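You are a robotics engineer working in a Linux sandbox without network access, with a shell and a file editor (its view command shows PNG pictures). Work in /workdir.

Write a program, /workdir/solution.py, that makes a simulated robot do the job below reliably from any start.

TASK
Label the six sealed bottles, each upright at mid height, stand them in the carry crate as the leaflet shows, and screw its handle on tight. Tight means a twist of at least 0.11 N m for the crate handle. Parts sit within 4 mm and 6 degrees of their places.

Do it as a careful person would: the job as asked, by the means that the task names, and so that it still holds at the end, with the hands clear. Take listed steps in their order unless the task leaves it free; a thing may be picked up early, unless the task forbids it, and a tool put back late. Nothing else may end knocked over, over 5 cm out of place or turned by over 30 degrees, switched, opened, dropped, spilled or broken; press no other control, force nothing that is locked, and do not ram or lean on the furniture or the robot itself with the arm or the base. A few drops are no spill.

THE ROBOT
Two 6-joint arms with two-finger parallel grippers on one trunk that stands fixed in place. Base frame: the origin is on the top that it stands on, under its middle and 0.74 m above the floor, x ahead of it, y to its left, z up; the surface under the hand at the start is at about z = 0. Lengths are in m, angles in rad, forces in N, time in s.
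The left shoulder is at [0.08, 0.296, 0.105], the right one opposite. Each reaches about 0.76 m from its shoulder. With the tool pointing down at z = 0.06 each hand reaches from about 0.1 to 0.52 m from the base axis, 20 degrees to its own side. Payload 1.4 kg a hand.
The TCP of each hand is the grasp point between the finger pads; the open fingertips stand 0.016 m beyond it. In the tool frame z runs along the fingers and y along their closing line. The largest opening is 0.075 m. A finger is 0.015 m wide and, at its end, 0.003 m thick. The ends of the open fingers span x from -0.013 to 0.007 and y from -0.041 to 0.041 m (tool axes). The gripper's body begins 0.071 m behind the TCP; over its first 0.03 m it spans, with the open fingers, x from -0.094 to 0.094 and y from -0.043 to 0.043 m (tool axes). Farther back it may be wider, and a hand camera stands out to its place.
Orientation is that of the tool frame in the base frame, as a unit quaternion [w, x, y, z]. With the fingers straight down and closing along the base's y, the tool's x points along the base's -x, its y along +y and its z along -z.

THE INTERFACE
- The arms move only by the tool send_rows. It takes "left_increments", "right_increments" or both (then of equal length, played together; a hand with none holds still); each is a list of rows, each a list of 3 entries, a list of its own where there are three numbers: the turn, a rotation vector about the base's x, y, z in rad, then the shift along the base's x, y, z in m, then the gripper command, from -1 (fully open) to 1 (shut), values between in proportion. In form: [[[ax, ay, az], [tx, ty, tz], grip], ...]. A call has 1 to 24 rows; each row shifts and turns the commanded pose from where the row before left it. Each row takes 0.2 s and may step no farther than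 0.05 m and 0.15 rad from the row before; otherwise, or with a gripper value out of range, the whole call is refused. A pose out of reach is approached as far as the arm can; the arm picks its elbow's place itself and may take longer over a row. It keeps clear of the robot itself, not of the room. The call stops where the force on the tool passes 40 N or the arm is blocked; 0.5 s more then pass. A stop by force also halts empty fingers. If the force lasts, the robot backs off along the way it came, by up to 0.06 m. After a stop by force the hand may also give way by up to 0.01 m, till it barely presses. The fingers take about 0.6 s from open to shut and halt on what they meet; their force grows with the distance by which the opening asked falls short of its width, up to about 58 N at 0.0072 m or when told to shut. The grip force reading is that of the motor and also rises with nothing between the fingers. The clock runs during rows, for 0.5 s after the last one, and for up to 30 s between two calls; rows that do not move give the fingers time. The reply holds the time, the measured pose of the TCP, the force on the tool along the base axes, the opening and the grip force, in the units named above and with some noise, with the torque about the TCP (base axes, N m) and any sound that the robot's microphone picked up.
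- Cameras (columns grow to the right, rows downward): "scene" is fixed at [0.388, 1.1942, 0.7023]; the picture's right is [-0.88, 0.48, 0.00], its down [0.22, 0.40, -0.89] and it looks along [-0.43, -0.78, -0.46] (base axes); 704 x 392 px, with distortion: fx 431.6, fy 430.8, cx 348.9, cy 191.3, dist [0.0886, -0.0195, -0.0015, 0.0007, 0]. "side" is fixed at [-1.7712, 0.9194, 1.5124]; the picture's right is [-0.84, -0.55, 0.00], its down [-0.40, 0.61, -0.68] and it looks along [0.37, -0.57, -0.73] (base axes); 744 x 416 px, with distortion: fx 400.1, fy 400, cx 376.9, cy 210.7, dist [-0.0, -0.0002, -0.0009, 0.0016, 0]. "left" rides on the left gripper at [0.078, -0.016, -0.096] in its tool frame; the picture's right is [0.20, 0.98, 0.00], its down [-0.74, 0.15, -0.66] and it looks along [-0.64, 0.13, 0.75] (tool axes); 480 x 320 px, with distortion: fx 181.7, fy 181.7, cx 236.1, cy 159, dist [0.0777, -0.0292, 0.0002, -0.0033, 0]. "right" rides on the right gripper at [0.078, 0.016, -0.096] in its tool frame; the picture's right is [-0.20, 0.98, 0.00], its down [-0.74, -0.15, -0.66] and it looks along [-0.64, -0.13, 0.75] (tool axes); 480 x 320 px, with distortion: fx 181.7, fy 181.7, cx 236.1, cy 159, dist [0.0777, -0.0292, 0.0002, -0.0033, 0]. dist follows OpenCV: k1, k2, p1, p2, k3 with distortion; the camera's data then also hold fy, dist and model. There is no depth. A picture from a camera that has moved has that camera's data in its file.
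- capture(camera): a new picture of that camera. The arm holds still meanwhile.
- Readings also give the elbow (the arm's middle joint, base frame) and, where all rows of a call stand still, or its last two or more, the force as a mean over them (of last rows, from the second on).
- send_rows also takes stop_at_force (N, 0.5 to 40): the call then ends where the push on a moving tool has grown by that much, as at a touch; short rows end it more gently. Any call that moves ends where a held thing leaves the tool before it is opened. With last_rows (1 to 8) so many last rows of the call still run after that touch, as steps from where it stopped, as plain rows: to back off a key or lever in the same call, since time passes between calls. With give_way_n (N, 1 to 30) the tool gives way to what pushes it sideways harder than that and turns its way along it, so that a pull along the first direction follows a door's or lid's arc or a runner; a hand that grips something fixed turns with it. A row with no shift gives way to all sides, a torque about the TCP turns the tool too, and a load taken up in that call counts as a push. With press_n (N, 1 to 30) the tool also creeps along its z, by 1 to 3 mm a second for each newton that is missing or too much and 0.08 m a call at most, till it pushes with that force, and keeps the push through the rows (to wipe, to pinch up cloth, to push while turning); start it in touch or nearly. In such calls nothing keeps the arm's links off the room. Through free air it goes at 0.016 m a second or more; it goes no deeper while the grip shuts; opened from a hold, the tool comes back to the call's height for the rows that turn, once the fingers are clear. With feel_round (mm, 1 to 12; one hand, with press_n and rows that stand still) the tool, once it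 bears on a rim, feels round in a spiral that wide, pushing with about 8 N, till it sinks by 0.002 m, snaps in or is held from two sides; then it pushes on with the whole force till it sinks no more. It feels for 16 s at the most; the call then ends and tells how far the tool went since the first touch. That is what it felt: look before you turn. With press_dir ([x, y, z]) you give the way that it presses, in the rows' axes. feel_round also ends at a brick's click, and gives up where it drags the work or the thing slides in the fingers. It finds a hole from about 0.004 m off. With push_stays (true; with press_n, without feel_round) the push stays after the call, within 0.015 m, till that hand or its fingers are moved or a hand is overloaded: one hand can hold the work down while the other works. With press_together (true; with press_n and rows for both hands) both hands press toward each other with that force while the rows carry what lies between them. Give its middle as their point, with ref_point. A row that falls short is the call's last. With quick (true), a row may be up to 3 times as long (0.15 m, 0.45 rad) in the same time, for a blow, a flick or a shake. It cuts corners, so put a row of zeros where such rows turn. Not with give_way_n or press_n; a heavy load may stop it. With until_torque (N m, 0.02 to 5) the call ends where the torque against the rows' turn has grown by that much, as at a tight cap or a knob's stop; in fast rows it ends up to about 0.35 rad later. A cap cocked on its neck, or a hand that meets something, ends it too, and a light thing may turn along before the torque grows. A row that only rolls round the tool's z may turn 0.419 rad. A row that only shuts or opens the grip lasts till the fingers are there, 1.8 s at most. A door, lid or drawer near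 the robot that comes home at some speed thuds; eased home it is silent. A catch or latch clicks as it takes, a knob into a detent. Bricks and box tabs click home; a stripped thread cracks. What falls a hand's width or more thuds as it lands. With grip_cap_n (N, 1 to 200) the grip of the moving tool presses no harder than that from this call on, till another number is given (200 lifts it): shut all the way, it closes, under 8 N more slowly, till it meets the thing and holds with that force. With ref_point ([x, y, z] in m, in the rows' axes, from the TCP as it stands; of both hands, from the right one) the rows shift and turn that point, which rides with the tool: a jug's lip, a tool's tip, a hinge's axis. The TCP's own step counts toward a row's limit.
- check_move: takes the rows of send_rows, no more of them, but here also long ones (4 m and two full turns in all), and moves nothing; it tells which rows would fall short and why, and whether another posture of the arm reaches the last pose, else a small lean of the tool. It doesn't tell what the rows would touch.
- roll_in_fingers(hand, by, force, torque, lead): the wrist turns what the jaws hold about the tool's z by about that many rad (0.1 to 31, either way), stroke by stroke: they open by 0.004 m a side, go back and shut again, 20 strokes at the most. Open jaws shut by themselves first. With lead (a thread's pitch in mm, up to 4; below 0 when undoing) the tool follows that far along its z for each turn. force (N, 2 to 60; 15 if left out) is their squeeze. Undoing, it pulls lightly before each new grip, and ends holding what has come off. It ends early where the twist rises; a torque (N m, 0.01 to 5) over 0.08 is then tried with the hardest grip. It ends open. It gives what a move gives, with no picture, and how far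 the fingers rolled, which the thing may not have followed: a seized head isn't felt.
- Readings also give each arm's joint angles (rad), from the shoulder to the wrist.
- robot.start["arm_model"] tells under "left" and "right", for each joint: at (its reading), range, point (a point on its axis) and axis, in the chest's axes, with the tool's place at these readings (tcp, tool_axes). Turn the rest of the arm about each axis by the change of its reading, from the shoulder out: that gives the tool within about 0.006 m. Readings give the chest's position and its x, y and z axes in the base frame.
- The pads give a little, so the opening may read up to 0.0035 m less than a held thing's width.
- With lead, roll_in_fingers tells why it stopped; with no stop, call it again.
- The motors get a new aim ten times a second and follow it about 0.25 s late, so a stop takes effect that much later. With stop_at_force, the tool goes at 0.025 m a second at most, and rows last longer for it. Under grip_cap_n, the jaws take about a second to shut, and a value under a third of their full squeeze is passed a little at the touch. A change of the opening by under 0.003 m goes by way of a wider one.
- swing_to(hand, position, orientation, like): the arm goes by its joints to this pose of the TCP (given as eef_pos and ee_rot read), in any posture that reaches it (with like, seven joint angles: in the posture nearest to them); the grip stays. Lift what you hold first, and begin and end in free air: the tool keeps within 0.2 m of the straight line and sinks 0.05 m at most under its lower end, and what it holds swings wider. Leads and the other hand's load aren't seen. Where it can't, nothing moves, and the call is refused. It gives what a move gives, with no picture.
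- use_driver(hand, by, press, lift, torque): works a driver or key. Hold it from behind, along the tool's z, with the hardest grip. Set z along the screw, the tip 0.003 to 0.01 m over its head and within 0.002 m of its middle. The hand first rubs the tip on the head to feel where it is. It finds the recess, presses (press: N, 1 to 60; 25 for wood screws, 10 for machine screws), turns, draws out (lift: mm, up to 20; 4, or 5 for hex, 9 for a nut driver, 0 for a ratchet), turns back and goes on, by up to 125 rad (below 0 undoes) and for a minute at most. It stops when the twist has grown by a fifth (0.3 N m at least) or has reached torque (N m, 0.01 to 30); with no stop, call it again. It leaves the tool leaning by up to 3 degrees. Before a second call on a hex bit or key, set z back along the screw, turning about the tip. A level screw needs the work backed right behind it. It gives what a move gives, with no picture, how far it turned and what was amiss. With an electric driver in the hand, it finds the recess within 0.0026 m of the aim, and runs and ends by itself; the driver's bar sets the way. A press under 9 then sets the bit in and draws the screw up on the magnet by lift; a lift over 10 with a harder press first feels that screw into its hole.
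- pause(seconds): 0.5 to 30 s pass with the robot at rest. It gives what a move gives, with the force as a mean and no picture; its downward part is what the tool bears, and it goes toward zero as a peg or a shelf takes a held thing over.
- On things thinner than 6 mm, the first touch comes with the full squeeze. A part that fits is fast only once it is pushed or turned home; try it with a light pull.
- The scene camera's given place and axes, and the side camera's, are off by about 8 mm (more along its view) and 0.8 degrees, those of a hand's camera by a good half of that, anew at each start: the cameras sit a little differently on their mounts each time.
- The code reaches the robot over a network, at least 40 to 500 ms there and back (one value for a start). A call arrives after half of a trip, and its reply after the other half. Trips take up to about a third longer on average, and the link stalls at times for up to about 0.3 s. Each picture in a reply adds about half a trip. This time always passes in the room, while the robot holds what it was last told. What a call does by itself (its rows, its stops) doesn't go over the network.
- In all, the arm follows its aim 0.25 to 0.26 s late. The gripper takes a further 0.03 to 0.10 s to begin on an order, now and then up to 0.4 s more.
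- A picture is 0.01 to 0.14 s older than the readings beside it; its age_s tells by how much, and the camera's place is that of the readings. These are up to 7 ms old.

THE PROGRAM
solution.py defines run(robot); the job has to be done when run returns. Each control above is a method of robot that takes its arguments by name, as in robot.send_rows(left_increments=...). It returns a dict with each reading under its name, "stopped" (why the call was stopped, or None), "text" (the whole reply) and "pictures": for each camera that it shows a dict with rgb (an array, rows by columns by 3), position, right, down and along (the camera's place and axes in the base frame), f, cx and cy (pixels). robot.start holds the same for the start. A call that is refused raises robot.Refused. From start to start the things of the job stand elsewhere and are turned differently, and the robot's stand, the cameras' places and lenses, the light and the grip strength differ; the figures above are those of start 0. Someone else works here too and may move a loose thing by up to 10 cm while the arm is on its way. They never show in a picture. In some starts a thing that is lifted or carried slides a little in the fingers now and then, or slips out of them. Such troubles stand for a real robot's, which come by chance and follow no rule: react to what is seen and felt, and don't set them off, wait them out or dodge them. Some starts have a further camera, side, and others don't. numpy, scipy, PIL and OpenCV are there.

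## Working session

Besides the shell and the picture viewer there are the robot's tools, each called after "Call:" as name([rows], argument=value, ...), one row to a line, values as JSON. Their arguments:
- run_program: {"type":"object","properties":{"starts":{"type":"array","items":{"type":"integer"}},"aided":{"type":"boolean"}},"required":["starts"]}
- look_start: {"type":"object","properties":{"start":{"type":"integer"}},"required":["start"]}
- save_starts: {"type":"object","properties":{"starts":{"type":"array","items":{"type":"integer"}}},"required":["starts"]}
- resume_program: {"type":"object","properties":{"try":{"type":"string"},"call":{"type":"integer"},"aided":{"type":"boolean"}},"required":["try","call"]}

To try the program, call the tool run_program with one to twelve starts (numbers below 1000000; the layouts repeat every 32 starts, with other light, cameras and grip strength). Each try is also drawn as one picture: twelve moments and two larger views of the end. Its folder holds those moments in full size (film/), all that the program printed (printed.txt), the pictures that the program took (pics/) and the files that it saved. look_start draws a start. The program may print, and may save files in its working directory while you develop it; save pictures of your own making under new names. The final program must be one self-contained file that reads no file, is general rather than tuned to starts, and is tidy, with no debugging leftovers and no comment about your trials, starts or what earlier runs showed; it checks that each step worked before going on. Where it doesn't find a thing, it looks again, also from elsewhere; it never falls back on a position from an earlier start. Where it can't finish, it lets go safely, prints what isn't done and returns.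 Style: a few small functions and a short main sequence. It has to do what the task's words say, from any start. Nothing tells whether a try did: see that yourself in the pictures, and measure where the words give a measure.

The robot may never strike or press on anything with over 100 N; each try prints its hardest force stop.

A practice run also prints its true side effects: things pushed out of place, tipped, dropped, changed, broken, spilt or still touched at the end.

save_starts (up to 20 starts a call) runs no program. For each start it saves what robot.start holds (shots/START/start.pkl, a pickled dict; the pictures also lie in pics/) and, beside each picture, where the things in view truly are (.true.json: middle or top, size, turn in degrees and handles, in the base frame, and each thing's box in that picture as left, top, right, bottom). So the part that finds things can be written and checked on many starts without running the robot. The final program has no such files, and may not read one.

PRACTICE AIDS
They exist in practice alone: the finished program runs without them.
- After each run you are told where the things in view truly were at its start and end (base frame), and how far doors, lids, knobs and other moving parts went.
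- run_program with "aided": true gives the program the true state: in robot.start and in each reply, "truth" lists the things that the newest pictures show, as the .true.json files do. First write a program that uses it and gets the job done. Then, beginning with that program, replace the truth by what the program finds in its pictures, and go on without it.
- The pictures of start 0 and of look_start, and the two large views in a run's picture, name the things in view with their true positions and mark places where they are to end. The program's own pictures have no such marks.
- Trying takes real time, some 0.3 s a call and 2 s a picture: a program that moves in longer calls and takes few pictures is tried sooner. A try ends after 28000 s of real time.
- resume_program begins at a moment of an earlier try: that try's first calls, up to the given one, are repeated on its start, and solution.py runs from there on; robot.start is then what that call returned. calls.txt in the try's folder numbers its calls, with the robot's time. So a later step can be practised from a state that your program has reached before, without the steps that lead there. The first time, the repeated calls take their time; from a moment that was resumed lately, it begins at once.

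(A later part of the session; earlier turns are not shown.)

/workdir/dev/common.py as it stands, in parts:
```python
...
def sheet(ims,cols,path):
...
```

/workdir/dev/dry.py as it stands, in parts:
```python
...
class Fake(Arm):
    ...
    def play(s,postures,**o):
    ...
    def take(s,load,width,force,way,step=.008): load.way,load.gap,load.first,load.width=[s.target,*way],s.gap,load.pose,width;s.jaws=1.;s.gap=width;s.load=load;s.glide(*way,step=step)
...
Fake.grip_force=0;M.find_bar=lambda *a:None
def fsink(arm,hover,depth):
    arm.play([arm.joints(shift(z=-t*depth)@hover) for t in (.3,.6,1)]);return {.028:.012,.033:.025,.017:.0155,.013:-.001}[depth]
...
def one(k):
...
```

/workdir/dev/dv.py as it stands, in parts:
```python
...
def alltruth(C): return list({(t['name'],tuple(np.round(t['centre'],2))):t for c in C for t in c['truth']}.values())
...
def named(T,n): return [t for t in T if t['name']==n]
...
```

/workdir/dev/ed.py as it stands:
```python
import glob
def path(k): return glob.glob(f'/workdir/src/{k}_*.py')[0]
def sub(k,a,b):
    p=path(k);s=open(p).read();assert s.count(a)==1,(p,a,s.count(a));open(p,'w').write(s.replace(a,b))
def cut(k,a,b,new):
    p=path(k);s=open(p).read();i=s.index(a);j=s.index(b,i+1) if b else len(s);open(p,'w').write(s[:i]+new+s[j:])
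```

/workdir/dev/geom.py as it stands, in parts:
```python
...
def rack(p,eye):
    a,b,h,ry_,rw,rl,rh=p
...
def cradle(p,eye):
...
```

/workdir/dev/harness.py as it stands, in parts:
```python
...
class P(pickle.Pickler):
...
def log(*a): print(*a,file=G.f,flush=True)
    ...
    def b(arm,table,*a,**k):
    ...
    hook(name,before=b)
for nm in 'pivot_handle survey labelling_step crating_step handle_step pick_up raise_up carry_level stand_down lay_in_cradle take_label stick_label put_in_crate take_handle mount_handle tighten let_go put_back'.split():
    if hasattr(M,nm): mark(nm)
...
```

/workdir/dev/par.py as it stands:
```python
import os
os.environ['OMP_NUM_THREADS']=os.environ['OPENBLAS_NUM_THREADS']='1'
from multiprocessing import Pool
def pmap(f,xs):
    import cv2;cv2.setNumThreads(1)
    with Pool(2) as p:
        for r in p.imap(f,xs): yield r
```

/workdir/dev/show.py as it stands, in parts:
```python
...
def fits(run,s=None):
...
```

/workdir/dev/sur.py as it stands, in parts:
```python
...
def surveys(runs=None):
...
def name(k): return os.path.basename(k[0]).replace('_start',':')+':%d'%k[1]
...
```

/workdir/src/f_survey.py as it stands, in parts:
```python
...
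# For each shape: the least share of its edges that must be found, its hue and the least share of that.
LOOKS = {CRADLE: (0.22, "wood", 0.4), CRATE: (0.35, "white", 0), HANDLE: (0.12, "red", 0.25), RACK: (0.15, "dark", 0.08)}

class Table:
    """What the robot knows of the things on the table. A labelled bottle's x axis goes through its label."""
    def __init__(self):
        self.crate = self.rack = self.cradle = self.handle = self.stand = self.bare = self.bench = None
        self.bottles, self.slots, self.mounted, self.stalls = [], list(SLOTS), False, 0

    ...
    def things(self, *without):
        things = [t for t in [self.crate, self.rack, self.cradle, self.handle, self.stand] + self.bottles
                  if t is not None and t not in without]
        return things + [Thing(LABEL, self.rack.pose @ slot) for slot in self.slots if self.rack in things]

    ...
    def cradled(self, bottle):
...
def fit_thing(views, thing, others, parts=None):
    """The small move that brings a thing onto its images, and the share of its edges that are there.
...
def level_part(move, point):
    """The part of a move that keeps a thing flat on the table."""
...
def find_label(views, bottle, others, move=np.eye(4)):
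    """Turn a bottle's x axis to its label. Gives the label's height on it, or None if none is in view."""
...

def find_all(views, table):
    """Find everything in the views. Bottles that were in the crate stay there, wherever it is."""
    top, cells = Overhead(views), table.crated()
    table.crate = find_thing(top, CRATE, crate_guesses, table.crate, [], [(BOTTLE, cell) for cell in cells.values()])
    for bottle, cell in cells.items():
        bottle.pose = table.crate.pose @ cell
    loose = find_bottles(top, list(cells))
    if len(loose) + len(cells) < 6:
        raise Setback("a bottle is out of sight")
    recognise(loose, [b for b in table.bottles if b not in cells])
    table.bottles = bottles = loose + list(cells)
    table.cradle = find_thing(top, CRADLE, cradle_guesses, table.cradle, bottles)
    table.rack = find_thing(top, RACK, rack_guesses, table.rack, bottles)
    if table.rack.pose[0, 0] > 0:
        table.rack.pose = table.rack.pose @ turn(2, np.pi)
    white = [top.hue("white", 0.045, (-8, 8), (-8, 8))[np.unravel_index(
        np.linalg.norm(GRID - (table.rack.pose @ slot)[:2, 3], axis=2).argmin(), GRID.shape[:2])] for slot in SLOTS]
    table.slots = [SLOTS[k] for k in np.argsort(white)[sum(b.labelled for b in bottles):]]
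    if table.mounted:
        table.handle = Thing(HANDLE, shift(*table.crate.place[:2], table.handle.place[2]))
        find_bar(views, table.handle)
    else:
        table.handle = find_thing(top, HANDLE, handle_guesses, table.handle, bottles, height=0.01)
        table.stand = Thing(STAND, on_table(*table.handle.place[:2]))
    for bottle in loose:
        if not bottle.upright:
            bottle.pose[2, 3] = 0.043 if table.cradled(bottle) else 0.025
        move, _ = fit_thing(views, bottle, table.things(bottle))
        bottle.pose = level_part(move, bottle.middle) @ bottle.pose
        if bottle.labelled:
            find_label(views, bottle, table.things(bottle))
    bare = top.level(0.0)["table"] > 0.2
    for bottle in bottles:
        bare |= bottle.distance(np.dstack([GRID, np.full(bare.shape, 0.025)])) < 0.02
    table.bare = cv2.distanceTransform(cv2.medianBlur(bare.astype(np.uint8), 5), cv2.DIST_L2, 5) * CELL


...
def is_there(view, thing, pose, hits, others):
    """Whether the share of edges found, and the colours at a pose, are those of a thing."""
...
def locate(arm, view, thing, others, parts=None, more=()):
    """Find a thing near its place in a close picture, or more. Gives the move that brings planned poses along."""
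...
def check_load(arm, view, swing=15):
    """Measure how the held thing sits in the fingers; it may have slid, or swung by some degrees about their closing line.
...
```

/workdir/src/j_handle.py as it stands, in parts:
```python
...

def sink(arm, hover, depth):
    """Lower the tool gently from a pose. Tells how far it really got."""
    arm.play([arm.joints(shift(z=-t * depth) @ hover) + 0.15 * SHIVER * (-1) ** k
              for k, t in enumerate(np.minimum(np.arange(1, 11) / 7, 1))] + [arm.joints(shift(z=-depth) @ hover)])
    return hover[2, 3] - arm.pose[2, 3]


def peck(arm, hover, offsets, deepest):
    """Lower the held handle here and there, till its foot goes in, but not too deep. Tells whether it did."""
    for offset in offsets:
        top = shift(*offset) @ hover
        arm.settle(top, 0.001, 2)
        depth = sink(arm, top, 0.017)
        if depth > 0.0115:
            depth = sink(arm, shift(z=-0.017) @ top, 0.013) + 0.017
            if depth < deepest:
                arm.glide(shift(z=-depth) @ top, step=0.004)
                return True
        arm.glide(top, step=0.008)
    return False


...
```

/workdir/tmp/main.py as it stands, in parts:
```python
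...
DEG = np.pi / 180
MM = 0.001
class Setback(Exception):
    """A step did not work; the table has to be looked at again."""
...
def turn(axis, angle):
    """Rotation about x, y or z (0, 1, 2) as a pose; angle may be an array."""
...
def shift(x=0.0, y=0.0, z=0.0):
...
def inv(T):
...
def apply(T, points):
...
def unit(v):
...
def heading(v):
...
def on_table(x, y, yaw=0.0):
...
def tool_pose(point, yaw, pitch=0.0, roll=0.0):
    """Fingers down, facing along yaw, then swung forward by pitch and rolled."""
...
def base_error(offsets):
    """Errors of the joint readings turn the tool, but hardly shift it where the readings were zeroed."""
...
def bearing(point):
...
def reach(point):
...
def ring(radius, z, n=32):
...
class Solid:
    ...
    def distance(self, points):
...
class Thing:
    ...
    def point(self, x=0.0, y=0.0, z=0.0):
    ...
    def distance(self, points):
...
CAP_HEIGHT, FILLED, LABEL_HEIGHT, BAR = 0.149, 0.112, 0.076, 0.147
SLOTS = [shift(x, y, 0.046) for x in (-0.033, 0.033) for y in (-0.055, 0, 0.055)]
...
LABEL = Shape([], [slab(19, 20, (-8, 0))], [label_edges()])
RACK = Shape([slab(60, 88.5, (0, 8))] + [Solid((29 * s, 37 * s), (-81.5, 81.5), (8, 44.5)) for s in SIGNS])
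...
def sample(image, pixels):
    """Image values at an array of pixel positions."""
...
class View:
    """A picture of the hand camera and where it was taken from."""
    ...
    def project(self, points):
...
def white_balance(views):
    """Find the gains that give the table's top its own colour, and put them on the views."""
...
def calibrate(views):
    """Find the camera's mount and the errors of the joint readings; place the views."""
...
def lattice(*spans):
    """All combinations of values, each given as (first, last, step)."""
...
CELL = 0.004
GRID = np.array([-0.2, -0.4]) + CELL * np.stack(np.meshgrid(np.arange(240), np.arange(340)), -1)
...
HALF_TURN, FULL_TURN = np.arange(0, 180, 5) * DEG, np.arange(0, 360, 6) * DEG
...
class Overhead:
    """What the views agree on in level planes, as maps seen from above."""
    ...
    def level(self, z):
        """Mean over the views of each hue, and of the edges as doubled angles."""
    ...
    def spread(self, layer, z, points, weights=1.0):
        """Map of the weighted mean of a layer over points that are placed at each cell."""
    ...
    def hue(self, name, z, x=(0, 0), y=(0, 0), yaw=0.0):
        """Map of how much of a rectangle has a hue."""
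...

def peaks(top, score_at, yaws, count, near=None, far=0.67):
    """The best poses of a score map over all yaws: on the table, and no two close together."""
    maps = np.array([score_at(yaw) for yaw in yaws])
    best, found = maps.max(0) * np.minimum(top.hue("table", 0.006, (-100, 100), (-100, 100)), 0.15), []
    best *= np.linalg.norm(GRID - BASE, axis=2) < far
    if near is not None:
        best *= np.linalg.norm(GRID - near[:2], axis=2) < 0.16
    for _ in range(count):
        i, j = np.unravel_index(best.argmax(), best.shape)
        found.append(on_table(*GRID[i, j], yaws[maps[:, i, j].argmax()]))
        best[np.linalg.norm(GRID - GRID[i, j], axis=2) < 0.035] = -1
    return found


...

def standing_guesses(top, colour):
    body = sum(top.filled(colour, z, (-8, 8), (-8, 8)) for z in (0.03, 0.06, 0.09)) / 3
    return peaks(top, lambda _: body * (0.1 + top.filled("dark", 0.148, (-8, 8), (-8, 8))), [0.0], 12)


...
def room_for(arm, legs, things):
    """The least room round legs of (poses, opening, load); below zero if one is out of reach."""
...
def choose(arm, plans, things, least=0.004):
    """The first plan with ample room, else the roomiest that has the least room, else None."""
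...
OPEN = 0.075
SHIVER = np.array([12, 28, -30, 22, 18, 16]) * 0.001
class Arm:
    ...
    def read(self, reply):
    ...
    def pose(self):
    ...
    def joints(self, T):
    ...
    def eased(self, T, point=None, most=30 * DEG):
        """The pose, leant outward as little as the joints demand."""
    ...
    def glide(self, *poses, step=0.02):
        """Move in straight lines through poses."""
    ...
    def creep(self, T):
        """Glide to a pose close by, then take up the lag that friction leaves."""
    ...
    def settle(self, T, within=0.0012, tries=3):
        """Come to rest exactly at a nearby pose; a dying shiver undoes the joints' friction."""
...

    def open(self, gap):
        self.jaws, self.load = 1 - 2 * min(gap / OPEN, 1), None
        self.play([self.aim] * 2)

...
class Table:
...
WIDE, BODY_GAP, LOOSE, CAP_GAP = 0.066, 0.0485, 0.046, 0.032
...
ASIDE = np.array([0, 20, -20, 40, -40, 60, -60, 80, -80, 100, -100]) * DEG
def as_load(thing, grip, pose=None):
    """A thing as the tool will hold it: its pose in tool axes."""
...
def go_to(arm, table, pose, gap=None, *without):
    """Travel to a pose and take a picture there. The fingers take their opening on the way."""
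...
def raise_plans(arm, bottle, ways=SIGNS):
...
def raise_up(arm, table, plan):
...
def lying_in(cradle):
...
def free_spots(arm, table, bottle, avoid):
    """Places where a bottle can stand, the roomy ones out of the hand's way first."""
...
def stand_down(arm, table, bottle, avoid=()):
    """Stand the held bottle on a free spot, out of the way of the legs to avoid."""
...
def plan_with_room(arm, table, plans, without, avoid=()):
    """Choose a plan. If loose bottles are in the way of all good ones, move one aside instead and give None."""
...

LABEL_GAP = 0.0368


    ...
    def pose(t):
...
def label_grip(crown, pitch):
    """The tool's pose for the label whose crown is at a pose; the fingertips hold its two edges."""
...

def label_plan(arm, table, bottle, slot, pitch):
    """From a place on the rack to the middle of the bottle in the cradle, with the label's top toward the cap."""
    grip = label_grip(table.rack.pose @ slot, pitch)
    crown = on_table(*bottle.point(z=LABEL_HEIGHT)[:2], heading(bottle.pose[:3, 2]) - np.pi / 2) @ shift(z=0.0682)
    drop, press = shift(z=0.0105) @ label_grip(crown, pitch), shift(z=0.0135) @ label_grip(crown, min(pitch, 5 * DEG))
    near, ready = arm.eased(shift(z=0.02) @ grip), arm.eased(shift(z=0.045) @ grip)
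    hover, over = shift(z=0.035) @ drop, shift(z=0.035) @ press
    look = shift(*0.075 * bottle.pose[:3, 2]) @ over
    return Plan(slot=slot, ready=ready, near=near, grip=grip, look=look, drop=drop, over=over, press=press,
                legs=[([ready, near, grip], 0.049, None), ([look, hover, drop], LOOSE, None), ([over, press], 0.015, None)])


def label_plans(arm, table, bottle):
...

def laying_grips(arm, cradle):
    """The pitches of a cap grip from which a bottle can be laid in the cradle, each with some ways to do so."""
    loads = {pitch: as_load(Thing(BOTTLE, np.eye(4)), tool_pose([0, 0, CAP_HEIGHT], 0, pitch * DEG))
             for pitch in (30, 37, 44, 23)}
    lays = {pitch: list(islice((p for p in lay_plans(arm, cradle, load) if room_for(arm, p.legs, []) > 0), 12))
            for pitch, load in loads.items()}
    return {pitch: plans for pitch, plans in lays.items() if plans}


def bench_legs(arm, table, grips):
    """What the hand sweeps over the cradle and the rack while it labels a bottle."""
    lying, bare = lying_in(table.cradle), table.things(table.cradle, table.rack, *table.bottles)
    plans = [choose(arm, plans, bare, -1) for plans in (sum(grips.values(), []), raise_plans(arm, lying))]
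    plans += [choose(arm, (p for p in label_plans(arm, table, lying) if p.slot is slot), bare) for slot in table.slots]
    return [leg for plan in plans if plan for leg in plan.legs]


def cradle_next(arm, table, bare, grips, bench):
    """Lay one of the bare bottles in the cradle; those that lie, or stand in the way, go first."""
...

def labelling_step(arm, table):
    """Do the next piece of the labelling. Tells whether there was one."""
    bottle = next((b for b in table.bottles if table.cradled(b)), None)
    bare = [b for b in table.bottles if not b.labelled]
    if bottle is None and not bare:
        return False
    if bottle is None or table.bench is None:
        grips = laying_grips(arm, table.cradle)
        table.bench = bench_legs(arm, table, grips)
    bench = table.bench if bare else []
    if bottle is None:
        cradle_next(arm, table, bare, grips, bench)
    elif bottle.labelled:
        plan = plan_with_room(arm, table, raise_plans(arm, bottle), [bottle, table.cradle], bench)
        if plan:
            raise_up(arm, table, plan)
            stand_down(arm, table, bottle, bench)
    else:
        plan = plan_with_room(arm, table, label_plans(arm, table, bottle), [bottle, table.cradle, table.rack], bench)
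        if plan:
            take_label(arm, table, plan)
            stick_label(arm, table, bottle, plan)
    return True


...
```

View /workdir/runs/038_start300008/film.png

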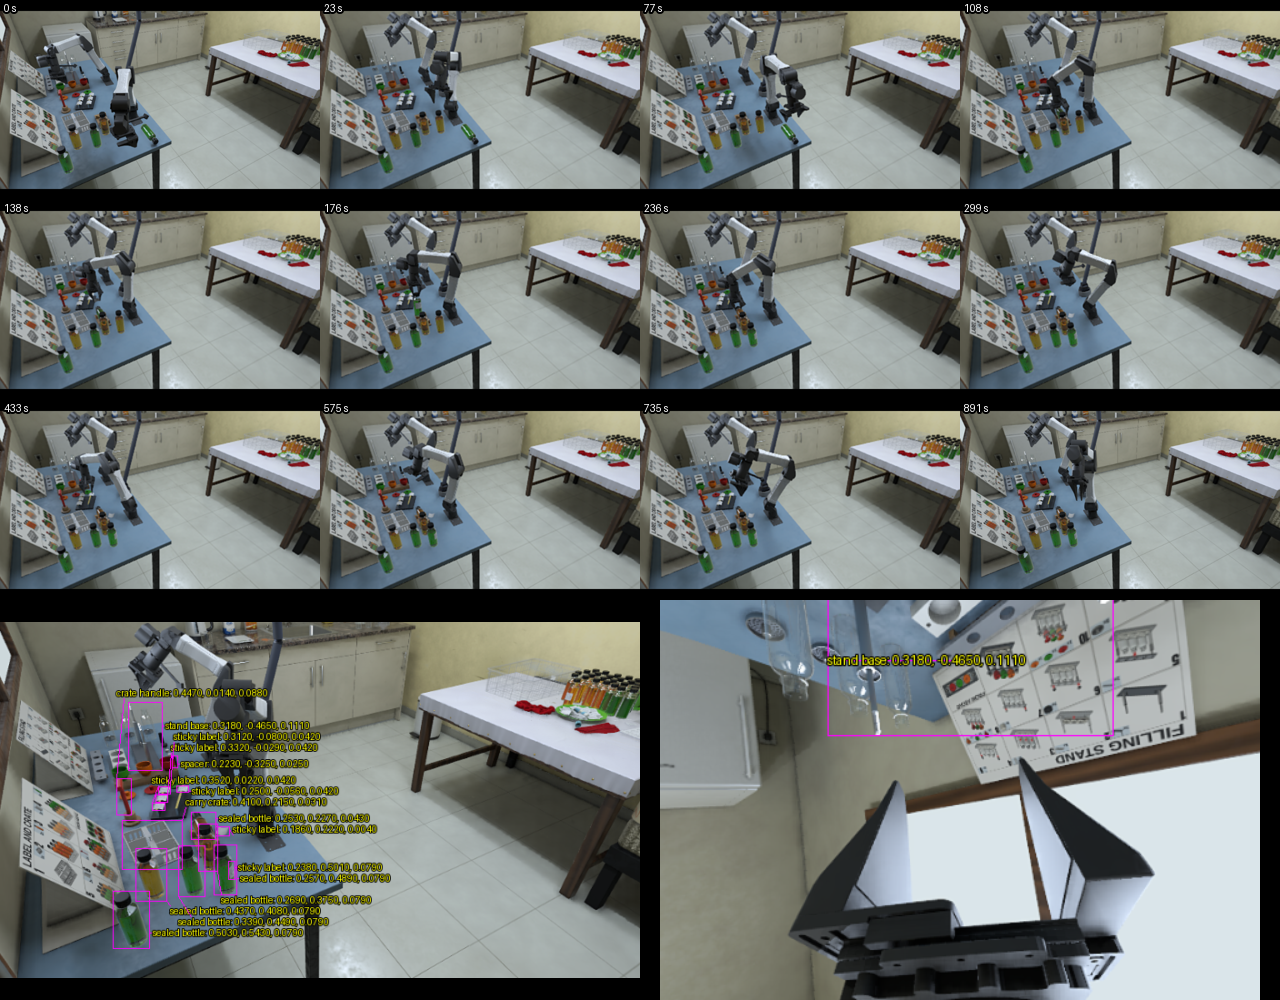

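```bash
cd /workdir; cp -r src src_bak_042; cat > /tmp/e1.py <<'E'
from ed import *
# --- search
sub('d','''def standing_guesses(top, colour):''','''def stray_guesses(top, things, count):
    """Small white patches on the table that belong to none of the things."""
    rim = ring(0.038, 0)[:, :3]
    score = top.hue("white", 0.005, (-12, 12), (-12, 12)) * np.clip(1 - 1.5 * top.spread("white", 0.005, rim), 0, 1)
    score *= 0.5 + top.spread("table", 0.005, rim)
    for thing in things:
        score *= thing.distance(np.dstack([GRID, np.full(score.shape, 0.005)])) > 0.008
    return [pose for pose in peaks(top, lambda _: score, [0.0], count, far=0.6) if at_place(score, pose) > 0.5]


def standing_guesses(top, colour):''')
sub('d','''def peaks(top, score_at''','''def at_place(layer, pose):
    """The value of a map at a pose."""
    return sample(layer.astype(np.float32), (pose[:2, 3] - GRID[0, 0]) / CELL)


def peaks(top, score_at''')
# --- table
sub('f','''HANDLE: (0.12, "red", 0.25), RACK: (0.15, "dark", 0.08)}''','''HANDLE: (0.12, "red", 0.25), RACK: (0.15, "dark", 0.08),
         LABEL: (0.2, "white", 0.4)}''')
sub('f','''self.stand = self.bare = self.bench = None
        self.bottles, self.slots, self.mounted, self.stalls = [], list(SLOTS), False, 0''','''self.stand = self.bare = self.bench = self.emblem = None
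        self.bottles, self.slots, self.strays, self.stalls = [], list(SLOTS), [], 0
        self.unpressed = self.mounted = False''')
sub('f','''self.stand] + self.bottles
''','''self.stand] + self.bottles + self.strays
''')
cut('f','''    white = [top.hue("white", 0.045''','''    if table.mounted:''','')
sub('f','''    bare = top.level(0.0)["table"] > 0.2
''','''    find_free_labels(top, table)
    bare = top.level(0.0)["table"] > 0.2
''')
sub('f','''def find_all(views, table):''','''def find_free_labels(top, table):
    """The labels not yet stuck are on the rack, or have fallen on the table or on the bottle in the cradle."""
    paper, stuck = top.hue("white", 0.045, (-8, 8), (-8, 8)), sum(b.labelled for b in table.bottles)
    white = [at_place(paper, table.rack.pose @ slot) for slot in SLOTS]
    table.slots = [SLOTS[k] for k in np.argsort(white)[stuck:] if white[k] > 0.25 or table.emblem is None]
    lost = 6 - stuck - len(table.slots)
    guesses = stray_guesses(top, table.things(*table.strays), lost)
    table.strays = [Thing(LABEL, pose @ shift(z=0.008)) for pose in guesses]
    table.unpressed = lost > len(guesses) and any(
        table.cradled(b) and not b.labelled and find_label(top.views, b, table.things(b)) for b in table.bottles)


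def find_all(views, table):''')
# --- motion: sink as a method
cut('j','def sink(arm, hover, depth):','def peck(','')
sub('e','''    def open(self, gap):''','''    def sink(self, hover, depth):
        """Lower the tool gently from a pose. Tells how far it really got."""
        self.play([self.joints(shift(z=-t * depth) @ hover) + 0.15 * SHIVER * (-1) ** k
                   for k, t in enumerate(np.minimum(np.arange(1, 11) / 7, 1))] + [self.joints(shift(z=-depth) @ hover)])
        return hover[2, 3] - self.pose[2, 3]

    def open(self, gap):''')
import re
p=path('j');s=open(p).read();s=s.replace('sink(arm, ','arm.sink(');open(p,'w').write(s)
# --- labels
sub('h','LABEL_GAP = 0.0368\n','LABEL_GAP, LABEL_LENGTH, PINCH = 0.0368, 0.04, 0.058\n')
cut('h','def label_plan(arm, table','def laying_grips','''def crown_of(bottle):
    """Where a label belongs on the bottle in the cradle: at its middle, with the label's top toward the cap."""
    return on_table(*bottle.point(z=LABEL_HEIGHT)[:2], heading(bottle.pose[:3, 2]) - np.pi / 2) @ shift(z=0.0682)


def drop_plan(bottle, load, ahead):
    """Let a held label down just over the bottle, after a look from some way ahead."""
    drop = shift(z=0.0105) @ crown_of(bottle) @ inv(load.pose)
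    hover = shift(z=0.035) @ drop
    look = shift(*ahead * bottle.pose[:3, 2] + [0, 0, 0.003]) @ hover
    return Plan(look=look, hover=hover, drop=drop, legs=[([look, hover, drop], 0.049, None)])


def rack_plan(arm, table, bottle, slot, pitch):
    label = Thing(LABEL, table.rack.pose @ slot)
    grip = label_grip(label.pose, pitch)
    near, ready, load = arm.eased(shift(z=0.02) @ grip), arm.eased(shift(z=0.045) @ grip), as_load(label, grip)
    drop = drop_plan(bottle, load, 0.075)
    return Plan(slot=slot, ready=ready, near=near, grip=grip, load=load, drop=drop,
                legs=[([ready, near, grip], 0.049, None)] + drop.legs)


def rack_plans(arm, table, bottle):
    slots = sorted(table.slots, key=lambda slot: reach(apply(table.rack.pose, slot[:3, 3])))
    return (rack_plan(arm, table, bottle, slot, pitch * DEG) for slot in slots for pitch in (5, -3, 13, 21, -10, 29, 37))


def press_plans(bottle):
    for pitch in (5, -3, -10, 13):
        press = shift(z=0.0135) @ label_grip(crown_of(bottle), pitch * DEG)
        over = shift(z=0.035) @ press
        yield Plan(over=over, press=press, legs=[([over], WIDE, None), ([press], 0.015, None)])


def emblems(view, poses):
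    """What is printed on a label at each of some poses, less its shading, as unit vectors."""
    a, y = np.meshgrid(np.linspace(-0.62, 0.62, 24), np.linspace(-0.016, 0.016, 24))
    face = np.dstack([0.0252 * np.sin(a), y, 0.0252 * (np.cos(a) - 1)]).reshape(-1, 3)
    grey = np.log(view.smooth.mean(2) + 10)
    ink = np.clip(grey - cv2.medianBlur(grey, 5) / 2 - cv2.GaussianBlur(grey, (0, 0), 2.5) / 2, -0.1, 0.05)
    seen = sample(ink, view.project(face @ np.swapaxes(poses[:, :3, :3], 1, 2) + poses[:, None, :3, 3]))
    return unit(seen - seen.mean(1, keepdims=True))


def take_label(arm, table, plan):
    view = go_to(arm, table, plan.ready, 0.049)
    parts = [(LABEL, plan.slot), (RACK, np.eye(4))] + [(LABEL, slot) for slot in table.slots if slot is not plan.slot]
    move = locate(arm, view, table.rack, table.things(table.rack), parts)
    table.emblem = emblems(view, (move @ plan.load.thing.pose)[None])[0]
    arm.settle(move @ plan.near)
    arm.creep(move @ plan.grip)
    arm.take(plan.load, LABEL_GAP, 5, [move @ plan.near, move @ plan.ready])
    table.slots = [slot for slot in table.slots if slot is not plan.slot]


def set_label(arm, table, bottle, plan):
    view = go_to(arm, table, plan.look)
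    slip = check_load(arm, view)
    move = locate(arm, view, bottle, table.things(bottle, table.cradle))
    drop = move @ plan.drop @ slip
    arm.settle(shift(z=0.012) @ drop, 0.0008)
    arm.creep(drop)
    arm.open(arm.gap + 0.008)
    table.unpressed = True
    arm.glide(move @ plan.hover, step=0.01)


def press_label(arm, table, bottle, plan):
    """Press the label down with the fingertips and check where it sits."""
    others = table.things(bottle, table.cradle)
    move = locate(arm, go_to(arm, table, plan.over, WIDE), bottle, others)
    arm.open(0.015)
    arm.settle(move @ shift(z=0.012) @ plan.press, 0.002)
    arm.glide(move @ shift(z=-0.016) @ plan.press, step=0.004)
    arm.glide(move @ plan.over, step=0.01)
    arm.open(WIDE)
    view, before = arm.look(), bottle.middle
    move = locate(arm, view, bottle, others)
    if find_label([view], bottle, others, move @ inv(level_part(move, before))) is None:
        raise Setback("the label is not on the bottle")
    bottle.labelled, table.unpressed = True, False


def read_label(view, label, emblem):
    """Find a fallen label by its emblem, which also tells where its top is. Tells how well that matches."""
    shifts, best = MM * lattice((-12, 12, 1.2), (-12, 12, 1.2), (0, 0, 1)), (0, label.pose)
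    for yaw in FULL_TURN:
        poses = np.tile(label.pose @ turn(2, yaw), (len(shifts), 1, 1))
        poses[:, :3, 3] += shifts
        likeness = emblems(view, poses) @ emblem
        best = max(best, (likeness.max(), poses[likeness.argmax()]), key=lambda pair: pair[0])
    label.pose = best[1]
    return best[0]


def inspect_label(arm, table, label, bench):
    poses = (arm.eased(tool_pose(label.point(z=height), bearing(label.place) + aside, 10 * DEG))
             for height in (0.055, 0.085) for aside in ASIDE)
    plan = plan_with_room(arm, table, (Plan(pose=T, legs=[([T], OPEN, None)]) for T in poses), [label], bench)
    if plan:
        label.confirmed = read_label(go_to(arm, table, plan.pose, OPEN), label, table.emblem) > 0.5
        if not label.confirmed:
            table.strays.remove(label)


def pinch_plan(arm, label, yaw, pitch):
    """A label on the table can only be pinched by its arched ends, with the fingertips just clear of the table."""
    grip = label.pose @ tool_pose([0, 0, -0.0015], yaw, pitch) @ shift(z=-0.012)
    ready = arm.eased(shift(z=0.05) @ grip)
    return Plan(label=label, ready=ready, grip=grip, load=as_load(label, grip), legs=[([ready, grip], PINCH, None)])


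def pinch_label(arm, table, plan):
    label = plan.label
    move = locate(arm, go_to(arm, table, plan.ready, PINCH), label, table.things(label))
    hover = shift(z=0.012) @ move @ plan.grip
    arm.settle(hover)
    depth = arm.sink(hover, 0.022)
    arm.settle(hover)
    arm.creep(shift(z=0.0025 - depth) @ hover)
    arm.take(plan.load, LABEL_LENGTH, 5, [hover, arm.eased(move @ plan.ready)], 0.005)
    table.strays.remove(label)


def shifting_plans(arm, table, label):
    """Ways to lay a fallen label on a free spot, turned so that it can be taken from there to the bottle."""
    spots = free_spots(arm, table, label, [])[:15]
    for pitch, yaw, spot, aside in product(PINCH_PITCHES, (0, np.pi), spots, (95, -95)):
        goal = Thing(LABEL, on_table(*spot[:2], bearing(spot) + aside * DEG) @ shift(z=0.008))
        pick, place = pinch_plan(arm, label, yaw, pitch), pinch_plan(arm, goal, yaw, pitch)
        yield Plan(pick=pick, place=place, legs=pick.legs + place.legs + pinch_plan(arm, goal, np.pi, 5 * DEG).legs)


def shift_label(arm, table, plan):
    pinch_label(arm, table, plan.pick)
    slip = check_load(arm, go_to(arm, table, plan.place.ready))
    arm.settle(shift(z=0.006) @ plan.place.grip @ slip, 0.002)
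    arm.open(PINCH)
    plan.place.label.confirmed = True
    table.strays.append(plan.place.label)
    arm.glide(plan.place.ready, step=0.012)


def stray_step(arm, table, bottle, bench):
    """Do the next piece of getting a fallen label onto a bare bottle in the cradle. Tells whether there was one."""
    label, lying = table.strays[0], bottle or lying_in(table.cradle)
    if not label.confirmed:
        inspect_label(arm, table, label, bench)
        return True
    picks = (pinch_plan(arm, label, np.pi, pitch) for pitch in PINCH_PITCHES)
    pick = choose(arm, (p for p in picks if room_for(arm, drop_plan(lying, p.load, 0).legs, []) > 0), table.things(label) + [lying])
    if pick is None:
        plan = plan_with_room(arm, table, shifting_plans(arm, table, label), [label], bench)
        if plan:
            shift_label(arm, table, plan)
    elif bottle:
        drop = plan_with_room(arm, table, [drop_plan(bottle, pick.load, 0)], [bottle, table.cradle], bench + pick.legs)
        if drop:
            pinch_label(arm, table, pick)
            set_label(arm, table, bottle, drop)
    return bool(pick is None or bottle)


''')
sub('h','PINCH = 0.0368, 0.04, 0.058\n','PINCH = 0.0368, 0.04, 0.058\nPINCH_PITCHES = np.array([5, 15, 25, -5]) * DEG\n')
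sub('h','raise_plans(arm, lying))]','raise_plans(arm, lying), press_plans(lying))]')
sub('h','(p for p in label_plans(arm, table, lying)','(p for p in rack_plans(arm, table, lying)')
cut('h','def labelling_step',None,'''def label_cradled(arm, table, bottle, bench):
    """Take the bottle in the cradle one step further: set a label on it, press that down, or stand the bottle up."""
    without = [bottle, table.cradle]
    if bottle.labelled:
        plan = plan_with_room(arm, table, raise_plans(arm, bottle), without, bench)
        if plan:
            raise_up(arm, table, plan)
            stand_down(arm, table, bottle, bench)
    elif table.unpressed:
        plan = plan_with_room(arm, table, press_plans(bottle), without, bench)
        if plan:
            press_label(arm, table, bottle, plan)
    elif table.strays:
        stray_step(arm, table, bottle, bench)
    elif table.slots:
        plan = plan_with_room(arm, table, rack_plans(arm, table, bottle), without + [table.rack], bench)
        if plan:
            take_label(arm, table, plan)
            set_label(arm, table, bottle, plan.drop)
    else:
        raise Setback("a label is lost")


def labelling_step(arm, table):
    """Do the next piece of the labelling. Tells whether there was one."""
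    bottle = next((b for b in table.bottles if table.cradled(b)), None)
    bare = [b for b in table.bottles if not b.labelled]
    if bottle is None and not bare:
        return False
    if bottle is None or table.bench is None:
        grips = laying_grips(arm, table.cradle)
        table.bench = bench_legs(arm, table, grips)
    bench = table.bench if bare else []
    if bottle:
        label_cradled(arm, table, bottle, bench)
    elif not (table.strays and stray_step(arm, table, None, bench)):
        cradle_next(arm, table, bare, grips, bench)
    return True
''')
E
cd dev; PYTHONPATH=. python /tmp/e1.py && sed -i "s/lay_in_cradle take_label stick_label/lay_in_cradle take_label set_label press_label inspect_label pinch_label shift_label/; s/^hook('sink',.*/hook('sink',lambda r,arm,h,d:log(f'   {n()} sink {d} {r:.4f}'),obj=Arm)/" harness.py && python -c "import harness"; cat dry.py; ls ../tmp/sv_* | wc -l
```

```text
from par import *
from dv import *
import sys,traceback
LAY=pickle.load(open('../tmp/layouts.pkl','rb'))
def mktable(k):
    s,T=LAY[k];t=Table();t.crate=Thing(CRATE,tpose(named(T,'carry crate')[0]))
    c=named(T,'bottle cradle');t.cradle=Thing(CRADLE,tpose(c[0]))
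    lb=named(T,'sticky label');t.rack=Thing(RACK,tpose(dict(centre=np.mean([l['centre'] for l in lb],0),yaw=lb[0]['yaw'])))
    t.handle=Thing(HANDLE,tpose(named(T,'crate handle')[0])@shift(z=.01));t.stand=Thing(STAND,on_table(*t.handle.place[:2]))
    rng=np.random.default_rng(k);cols=list(rng.permutation(['amber']*3+['green']*3))
    for b,c in zip(named(T,'sealed bottle'),cols):
        if b['centre'][2]>.05: P=on_table(*b['centre'][:2])
        else: P=shift(*b['centre'])@turn(2,(b['yaw']+CAPDIR.get((k,round(b['centre'][0],2)),90))*DEG)@turn(1,np.pi/2)@shift(z=-.0785)
        t.bottles.append(Thing(BOTTLE,P,c))
    lf=[t.crate.place[0]+.21,t.crate.place[1]];ymax=max(b.middle[1] for b in t.bottles)+.04
    X,Y=GRID[...,0],GRID[...,1];bare=(X>-.04)&(X<.56)&(Y<max(ymax,.45))&(Y>t.rack.place[1]-.06)&~((X>lf[0]-.097)&(abs(Y-lf[1])<.21))
    t.bare=cv2.distanceTransform(bare.astype(np.uint8),cv2.DIST_L2,5)*CELL
    return t
CAPDIR={(31,.23):-90,(19,.25):-90}
class Fake(Arm):
    def __init__(s,table):
        s.side=1;s.offsets=np.zeros(6);s.base=np.eye(4);s.mount=MOUNT;s.load=None;s.q=s.aim=ik(tool_pose(polar(0,.28,.34),0,42*DEG));s.gap=.075;s.jaws=-1;s.rows=0;s.table=table;s.moment=s.force=0;s.looks=0
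    def play(s,postures,**o):
        P=np.array(postures)
        if joint_room(P).min()<.005: raise Setback('out of reach %s'%np.round(P[joint_room(P).argmin()],2))
        T=fk(np.vstack([s.aim,P]))
        for m,w in map(step_between,T,T[1:]): assert np.linalg.norm(m)<.05 and np.linalg.norm(w)<.15,'row too long'
        s.q=s.aim=P[-1];s.rows+=len(P)
        if s.jaws<1: s.gap=(1-s.jaws)*OPEN/2
    def take(s,load,width,force,way,step=.008): load.way,load.gap,load.first,load.width=[s.target,*way],s.gap,load.pose,width;s.jaws=1.;s.gap=width;s.load=load;s.glide(*way,step=step)
    def look(s): s.looks+=1
M.locate=lambda *a,**k:np.eye(4)
M.check_load=lambda *a:np.eye(4);M.check_handle=lambda *a:True
Fake.grip_force=0;M.find_bar=lambda *a:None
def fsink(arm,hover,depth):
    arm.play([arm.joints(shift(z=-t*depth)@hover) for t in (.3,.6,1)]);return {.028:.012,.033:.025,.017:.0155,.013:-.001}[depth]
M.sink=fsink
tb0=M.turn_bar
def ftb(arm,entry,angle):
    r=tb0(arm,entry,angle);arm.turned=getattr(arm,'turned',0)+angle-20*DEG;return arm.turned>6*np.pi
M.turn_bar=ftb
def fl(views,bottle,others,move=None):
    if not bottle.upright: bottle.pose=bottle.pose@turn(2,np.arctan2(bottle.pose[2,1],bottle.pose[2,0]))
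    bottle.spin_known=True;return .075
M.find_label=fl
M.print=lambda *a:None
def one(k):
    t0=time.time();log=[]
    try:
        t=mktable(k);arm=Fake(t)
        for nm,c in(('pick_up','p'),('raise_up','r'),('lay_in_cradle','L'),('stick_label','S'),('stand_down','d'),('put_in_crate','C'),('carry_level','K'),('mount_handle','H'),('tighten','t'),('pivot_handle','g')):
            f=ORIG.setdefault(nm,getattr(M,nm))
            setattr(M,nm,(lambda f,c:lambda *a,**kw:(log.append(c),f(*a,**kw))[1])(f,c))
        n=0
        if os.environ.get('H'):
            t.slots=[]
            for b,c in zip(t.bottles,CELLS): b.pose=t.crate.pose@c;b.labelled=True
        if OFF: arm.offsets=np.random.default_rng(k+100*OFF).uniform(-1,1,6)*[.5,.5,2.5,2.5,3,4]*DEG;arm.base=base_error(arm.offsets)
        while M.labelling_step(arm,t) or (not os.environ.get('P1') and (M.crating_step(arm,t) or hasattr(M,'handle_step') and M.handle_step(arm,t))):
            n+=1
            if n>55: raise Setback('loop')
        r='ok'
    except Exception as e:
        tb=traceback.extract_tb(e.__traceback__);r=repr(e)+' @'+'>'.join(f.name for f in tb[1:] if f.name!='<lambda>')
        if not isinstance(e,Setback): r+=':%d'%tb[-1].lineno
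    return '%2d %s %s %.0fs'%(k,''.join(log).replace('pLSrd','*').replace('pC','C').replace('pd'*5,'#').replace('g'*10,'G'),r,time.time()-t0)
ORIG={};OFF=int(os.environ.get('OFF',0))
if __name__=='__main__':
    for l in pmap(one,[int(a) for a in sys.argv[1:]] or sorted(LAY)): print(l,flush=True)
111
```

```bash
cd /workdir; cat > /tmp/e1.py <<'E'
from ed import *
sub('h','''    table.emblem = emblems(view, (move @ plan.load.thing.pose)[None])[0]
''','''    if table.emblem is None:
        table.emblem = emblems(view, (move @ plan.load.thing.pose)[None])[0]
''')
E
(cd dev; PYTHONPATH=. python /tmp/e1.py); cat dev/fa.py | head -30; ls tmp/sv_* | sed 's/tmp\/sv_//; s/.pkl//' | tr '\n' ' '
cat > /tmp/l2.py <<'E'
from show import *
import sys
from par import pmap
def one(s):
    out=[]
    C,F,st=fits(40,s);ks=sorted(C);last=139 if s==600002 else 141
    k2=[k for k in ks if k<=last][-19:]
    V=[View(C[k]['pic'],C[k]['gap']) for k in k2];gain=white_balance(V);off,mount=calibrate(V)
    t=Table()
    for n,(shape,pose,move,parts,others,tool,cam) in F:
        if n==44:
            v=View(C[n]['pic'],C[n]['gap'],gain);v.place(tool,inv(tool)@cam);t.emblem=emblems(v,(move@pose@parts[0][1])[None])[0]
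    find_all(V,t);top=Overhead(V)
    paper=top.hue("white", 0.045, (-8, 8), (-8, 8))
    out.append(str(np.array([at_place(paper,t.rack.pose@sl) for sl in SLOTS])))
    T=[x for x in alltruth([C[k] for k in k2]) if x['name']=='sticky label' and x['centre'][2]<.03]
    out.append(str([(x['centre'][:2],x['yaw'],x['tilt']) for x in T]));out.append(str([l.place for l in t.strays]))
    rim = ring(0.038, 0)[:, :3]
    score = top.hue("white", 0.005, (-12, 12), (-12, 12)) * np.clip(1 - 1.5 * top.spread("white", 0.005, rim), 0, 1)*(0.5 + top.spread("table", 0.005, rim))
    for thing in t.things(*t.strays): score *= thing.distance(np.dstack([GRID, np.full(score.shape, 0.005)])) > 0.008
    out.append(str([(p[:2,3].round(3).tolist(),round(float(at_place(score,p)),2)) for p in peaks(top,lambda _:score,[0.],7,far=.6)]))
    pickle.dump((off,mount,gain,t.emblem,[l.pose for l in t.strays],T),open(f'/workdir/tmp/stray{s}.pkl','wb'))
    return '\n'.join(out)
for r in pmap(one,[600002,600021]): print(r)
E
time PYTHONPATH=$PYTHONPATH:dev python /tmp/l2.py
```

```text
"""find_all on all first surveys, against the truth"""
from sur import *
import sys
def one(k):
    V,T,off,mount=load(k);g=white_balance(V);t=Table()
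    try: find_all(V,t)
    except Setback as e: return name(k)+' '+str(e)
    out=[]
    def e(th,nm):
        L=named(T,nm)
        return min(np.linalg.norm((th.middle-x['centre'])[:2]) for x in L)*1000 if L else -1
    lb=named(T,'sticky label')
    er=np.linalg.norm(np.mean([l['centre'] for l in lb],0)[:2]-t.rack.place[:2])*1000 if len(lb)==6 else -1
    E=[e(t.crate,'carry crate'),e(t.cradle,'bottle cradle'),er,e(t.handle,'crate handle'),max(e(b,'sealed bottle') for b in t.bottles)]
    return name(k)+' '+str(np.round(g,2))+' '+str(np.round(E).astype(int))+(' BAD' if max(E)>20 else '')
if __name__=='__main__':
    S=[k for k in surveys() if k[1]<10];R=list(pmap(one,S))
    print(len(R));print(*[r for r in R if 'BAD' in r or '[' not in r or os.environ.get('ALL')],sep='\n')
031_0_0 031_34_0 031_36_0 031_37_0 031_40_0 031_42_0 031_46_0 031_51_0 031_55_0 031_62_0 031_63_0 031_72_0 032_34_3 036_100002_114 036_100002_285 036_100002_3 036_100002_376 036_100003_226 036_100003_267 036_100003_3 036_100003_308 036_100007_183 036_100007_239 036_100007_296 036_100007_3 036_200004_132 036_200004_253 036_200004_3 036_200004_350 036_200005_126 036_200005_228 036_200005_3 036_200005_398 036_200006_123 036_200006_198 036_200006_3 036_200006_80 037_100009_131 037_100009_256 037_100009_3 037_100009_455 037_100009_580 037_100009_624 037_100010_138 037_100010_3 037_100010_351 037_100010_609 037_100010_652 037_100010_695 037_100011_3 037_100011_357 037_200002_3 037_200002_463 037_200002_508 037_200002_553 037_200002_598 037_200002_643 037_200003_206 037_200003_3 037_200003_341 037_200003_550 037_200003_68 037_200003_804 037_200007_140 037_200007_268 037_200007_3 037_200007_402 037_200007_528 037_200007_661 038_300000_104 038_300000_147 038_300000_190 038_300000_233 038_300000_276 038_300000_3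 038_300000_319 038_300000_61 038_300008_130 038_300008_179 038_300008_227 038_300008_277 038_300008_3 038_300008_326 038_300008_375 038_300008_423 038_400003_3 038_400003_333 038_400003_635 038_400003_679 038_400003_723 038_400003_782 038_400012_174 038_400012_224 038_400012_3 038_400012_558 038_400023_1072 038_400023_1342 038_400023_3 038_400023_348 038_400023_392 038_400023_598 038_400023_682 038_400023_725 038_400031_271 038_400031_3 038_400031_407 038_400031_449 038_400031_490 038_400031_60 038_400031_605 038_400031_647 [0.29 0.93 0.93 0.12 0.17 0.45]
[([0.174, 0.111], -149.0, 0), ([0.185, 0.551], -27.0, 0), ([0.103, 0.566], -95.0, 0), ([0.151, -0.012], -76.0, 180)]
[array([0.18, 0.55, 0.01]), array([0.1 , 0.56, 0.01])]
[([0.184, 0.552], 1.3), ([0.104, 0.56], 1.29), ([0.176, 0.108], 1.23), ([0.148, -0.016], 1.12), ([0.372, 0.06], 0.63), ([0.364, 0.144], 0.39), ([-0.064, -0.2], 0.35)]
[0.31 0.34 0.91 0.13 0.12 0.89]
[([0.127, 0.563], -14.0, 0), ([0.047, 0.58], -73.0, 0), ([0.1, 0.068], -170.0, 0), ([0.26, 0.386], 2.0, 180)]
[array([0.13, 0.57, 0.01]), array([0.06, 0.58, 0.01])]
[([0.132, 0.568], 1.3), ([0.056, 0.584], 1.24), ([0.1, 0.068], 1.13), ([0.264, 0.384], 1.1), ([0.244, -0.096], 0.77), ([0.32, -0.096], 0.66), ([0.564, 0.04], 0.39)]
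real	0m17.996s
user	0m34.052s
sys	0m0.506s
```

```bash
cd /workdir; cat dev/sur.py | head -30; cat > /tmp/l3.py <<'E'
from sur import *
def one(k):
    V,T,off,mount=load(k);white_balance(V);top=Overhead(V)
    paper=top.hue("white", 0.045, (-8, 8), (-8, 8))
    L=[x for x in named(T,'sticky label') if abs(x['centre'][2]-.042)<.002 and x['tilt']==0]
    w=[float(at_place(paper,shift(*x['centre']))) for x in L]
    out=''
    S=[x for x in named(T,'sticky label') if x['centre'][2]<.035]
    if S and k[1]<200:
        t=Table();find_all(V,t)
        rim = ring(0.038, 0)[:, :3]
        score = top.hue("white", 0.005, (-12, 12), (-12, 12)) * np.clip(1 - 1.5 * top.spread("white", 0.005, rim), 0, 1)*(0.5 + top.spread("table", 0.005, rim))
        for thing in t.things(*t.strays): score *= thing.distance(np.dstack([GRID, np.full(score.shape, 0.005)])) > 0.008
        out=name(k)+str([(x['centre'],x['yaw'],x['tilt']) for x in S])+str([(p[:2,3].round(3).tolist(),round(float(at_place(score,p)),2)) for p in peaks(top,lambda _:score,[0.],3,far=.6)])+str(np.array([at_place(paper,t.rack.pose@sl) for sl in SLOTS]))
    return name(k),min(w,default=1),out
S=[k for k in surveys() if k[1]<10 or '038_30' in name(k)]
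R=list(pmap(one,S))
print([(n,round(w,2)) for n,w,_ in sorted(R,key=lambda r:r[1])[:10]]);print(*[o for *_,o in R if o],sep='\n')
E
time PYTHONPATH=$PYTHONPATH:dev python /tmp/l3.py
```

```text
"""all recorded surveys with cached calibration"""
from par import *
from dv import *
import re
def surveys(runs=None):
    out=[]
    for d in sorted(glob.glob('/workdir/runs/0*_start*')):
        r=int(os.path.basename(d)[:3])
        if r<31 or (runs and r not in runs) or not os.path.exists(d+'/rec.pkl'): continue
        if r==31: out.append((d,0));continue
        if not os.path.exists(d+'/log.txt'): continue
        t=open(d+'/log.txt').read()
        if os.path.exists(d+'/states.pkl') and pickle.load(open(d+'/states.pkl','rb'))[2]: continue
        out+=[(d,int(m)) for m in re.findall(r'\[(\d+) t\d+\] survey\n   offsets',t)]
    return out
def name(k): return os.path.basename(k[0]).replace('_start',':')+':%d'%k[1]
def load(k):
    f='/workdir/tmp/sv_%s.pkl'%name(k).replace(':','_')
    if not os.path.exists(f):
        C=[c for c in captures(pickle.load(open(k[0]+'/rec.pkl','rb'))) if c['k']>k[1]][:16 if '031_' in k[0] else 19]
        V=[View(c['pic'],c['gap']) for c in C];off,mount=calibrate(V)
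        pickle.dump(([(c['pic'],c['gap']) for c in C],[v.tool for v in V],off,mount,alltruth(C)),open(f,'wb'))
    P,tools,off,mount,T=pickle.load(open(f,'rb'));V=[View(*p) for p in P]
    for v,o in zip(V,tools): v.place(o,mount)
    return V,T,off,mount
if __name__=='__main__':
    S=surveys();print(len(S))
    def one(k): load(k);return name(k)
    print(*pmap(one,S))
[('031:72:0', 0.78), ('031:0:0', 0.8), ('031:63:0', 0.8), ('031:55:0', 0.81), ('031:37:0', 0.81), ('031:36:0', 0.81), ('031:51:0', 0.81), ('031:40:0', 0.82), ('031:46:0', 0.83), ('031:34:0', 0.84)]

real	0m33.093s
user	1m0.685s
sys	0m2.095s
```

```bash
cd /workdir; cat >> dev/sur.py <<'E'
E
python - <<'E'
s=open('/workdir/dev/sur.py').read()
s=s.replace("def name(k):","def cached(): return [('/workdir/runs/%s_start%s'%tuple(f[:-4].split('_')[1:3]),int(f[:-4].split('_')[3])) for f in sorted(os.listdir('/workdir/tmp')) if f.startswith('sv_')]\ndef name(k):")
open('/workdir/dev/sur.py','w').write(s)
s=open('/tmp/l3.py').read()
s=s.replace("S=[k for k in surveys() if k[1]<10 or '038_30' in name(k)]","S=[k for k in cached() if '031' not in name(k) and (k[1]<10 or '038' in name(k) and k[1]<200)]")
open('/tmp/l3.py','w').write(s)
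E
time PYTHONPATH=$PYTHONPATH:dev python /tmp/l3.py
```

```text
[('038:300008:3', 0.81), ('038:300000:61', 0.81), ('038:300008:130', 0.82), ('038:300000:3', 0.84), ('036:200006:3', 0.84), ('038:300000:147', 0.84), ('041:500006:3', 0.84), ('040:500000:3', 0.85), ('042:500000:3', 0.85), ('041:500000:3', 0.85)]
038:300000:104[([0.205, -0.093, 0.016], 7.0, 180)][([0.208, -0.28], 0.7), ([0.28, -0.256], 0.56), ([0.496, 0.172], 0.38)][0.45 0.9  0.88 0.89 0.88 0.87]
038:300000:147[([0.205, -0.093, 0.016], 7.0, 180)][([0.204, -0.28], 0.69), ([0.28, -0.256], 0.54), ([0.5, 0.172], 0.38)][0.48 0.88 0.85 0.85 0.85 0.85]
038:300000:190[([0.205, -0.093, 0.016], 7.0, 180)][([0.204, -0.28], 0.73), ([0.284, -0.256], 0.56), ([0.5, 0.172], 0.37)][0.44 0.89 0.88 0.88 0.88 0.86]
038:300000:61[([0.205, -0.093, 0.016], 7.0, 180)][([0.204, -0.28], 0.68), ([0.28, -0.256], 0.47), ([0.496, 0.172], 0.38)][0.42 0.88 0.85 0.84 0.84 0.81]
038:300008:130[([0.186, 0.222, 0.004], -29.0, 180)][([0.18, 0.22], 1.08), ([0.26, -0.112], 0.66), ([0.328, -0.144], 0.5)][0.88 0.9  0.9  0.12 0.13 0.89]
038:300008:179[([0.186, 0.222, 0.004], -29.0, 180)][([0.18, 0.22], 1.08), ([0.264, -0.112], 0.58), ([0.332, -0.14], 0.5)][0.93 0.92 0.9  0.15 0.16 0.91]
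real	0m45.033s
user	1m27.329s
sys	0m0.889s
```

```bash
cd /workdir; cat > /tmp/l4.py <<'E'
from show import *
ims=[]
for s,calls in ((600002,(84,142,162,181)),(600021,(101,144,164,183))):
    C,F,st=fits(40,s);off,mount,gain,emb,_,T=pickle.load(open(f'/workdir/tmp/stray{s}.pkl','rb'))
    for n in calls:
        v=View(C[n]['pic'],C[n]['gap'],gain);v.place(base_error(off)@fk(v.q+off),mount)
        t=min(T,key=lambda t:np.linalg.norm((v.tool[:3,3]-t['centre'])[:2]))
        lab=Thing(LABEL,on_table(t['centre'][0]+.004,t['centre'][1]-.005)@shift(z=.008))
        t0=time.time();sc=read_label(v,lab,emb);mv,hits=fit_thing([v],lab,[]);P=mv@lab.pose
        print(s,n,t['tilt'],'score %.2f'%sc,'yaw %.0f/%.0f fit %.1f'%(heading(lab.pose[:3,0])/DEG,t['yaw'],heading(P[:3,0])/DEG),1000*(lab.place-t['centre'])[:2],1000*(P[:3,3]-t['centre']),'hits %.2f'%hits,'%.1fs'%(time.time()-t0),
              'opposite %.2f'%(emblems(v,np.array([shift(*m*MM)@lab.pose@turn(2,np.pi) for m in lattice((-2,2,1),(-2,2,1),(0,0,1))]))@emb).max(),is_there(v,lab,P,hits,[]))
        u=v.project(np.array(t['centre'])).astype(int);im=np.pad(v.rgb,((50,50),(50,50),(0,0)))[u[1]+10:u[1]+90,u[0]+10:u[0]+90]
        ims.append(txt(cv2.resize(im,(240,240),interpolation=cv2.INTER_CUBIC)[::-1,::-1],n))
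sheet(ims,4,'/workdir/tmp/a.png')
E
PYTHONPATH=$PYTHONPATH:dev python /tmp/l4.py
```

```text
600002 84 180 score 0.29 yaw 108/-76 fit 104.9 [-2.  -6.2] [-1.76 -6.74  4.32] hits 0.63 2.0s opposite 0.28 True
600002 142 0 score 0.71 yaw -150/-149 fit -148.8 [-0.8 -2.6] [-0.87 -2.49  5.19] hits 0.72 1.9s opposite 0.21 True
600002 162 0 score 0.63 yaw -24/-27 fit -26.4 [ 2.8 -1.4] [ 2.4  -1.34  4.21] hits 0.58 2.0s opposite 0.16 True
600002 181 0 score 0.74 yaw -96/-95 fit -95.5 [-4.4  4.6] [-4.49  3.43  5.72] hits 0.68 2.0s opposite 0.19 True
600021 101 180 score 0.28 yaw -168/2 fit -173.9 [ 4.  -1.4] [ 5.43 -1.11  4.05] hits 0.52 1.8s opposite 0.28 True
600021 144 0 score 0.51 yaw -12/-14 fit -14.5 [8.8 3.4] [6.59 2.96 5.75] hits 0.65 2.0s opposite 0.16 True
600021 164 0 score 0.70 yaw -72/-73 fit -73.1 [-2.  7.] [-1.52  6.38  5.79] hits 0.63 1.9s opposite 0.14 True
600021 183 0 score 0.38 yaw -168/-170 fit -170.4 [-8.  -2.6] [-6.88 -2.24  6.54] hits 0.77 2.0s opposite 0.14 True
```

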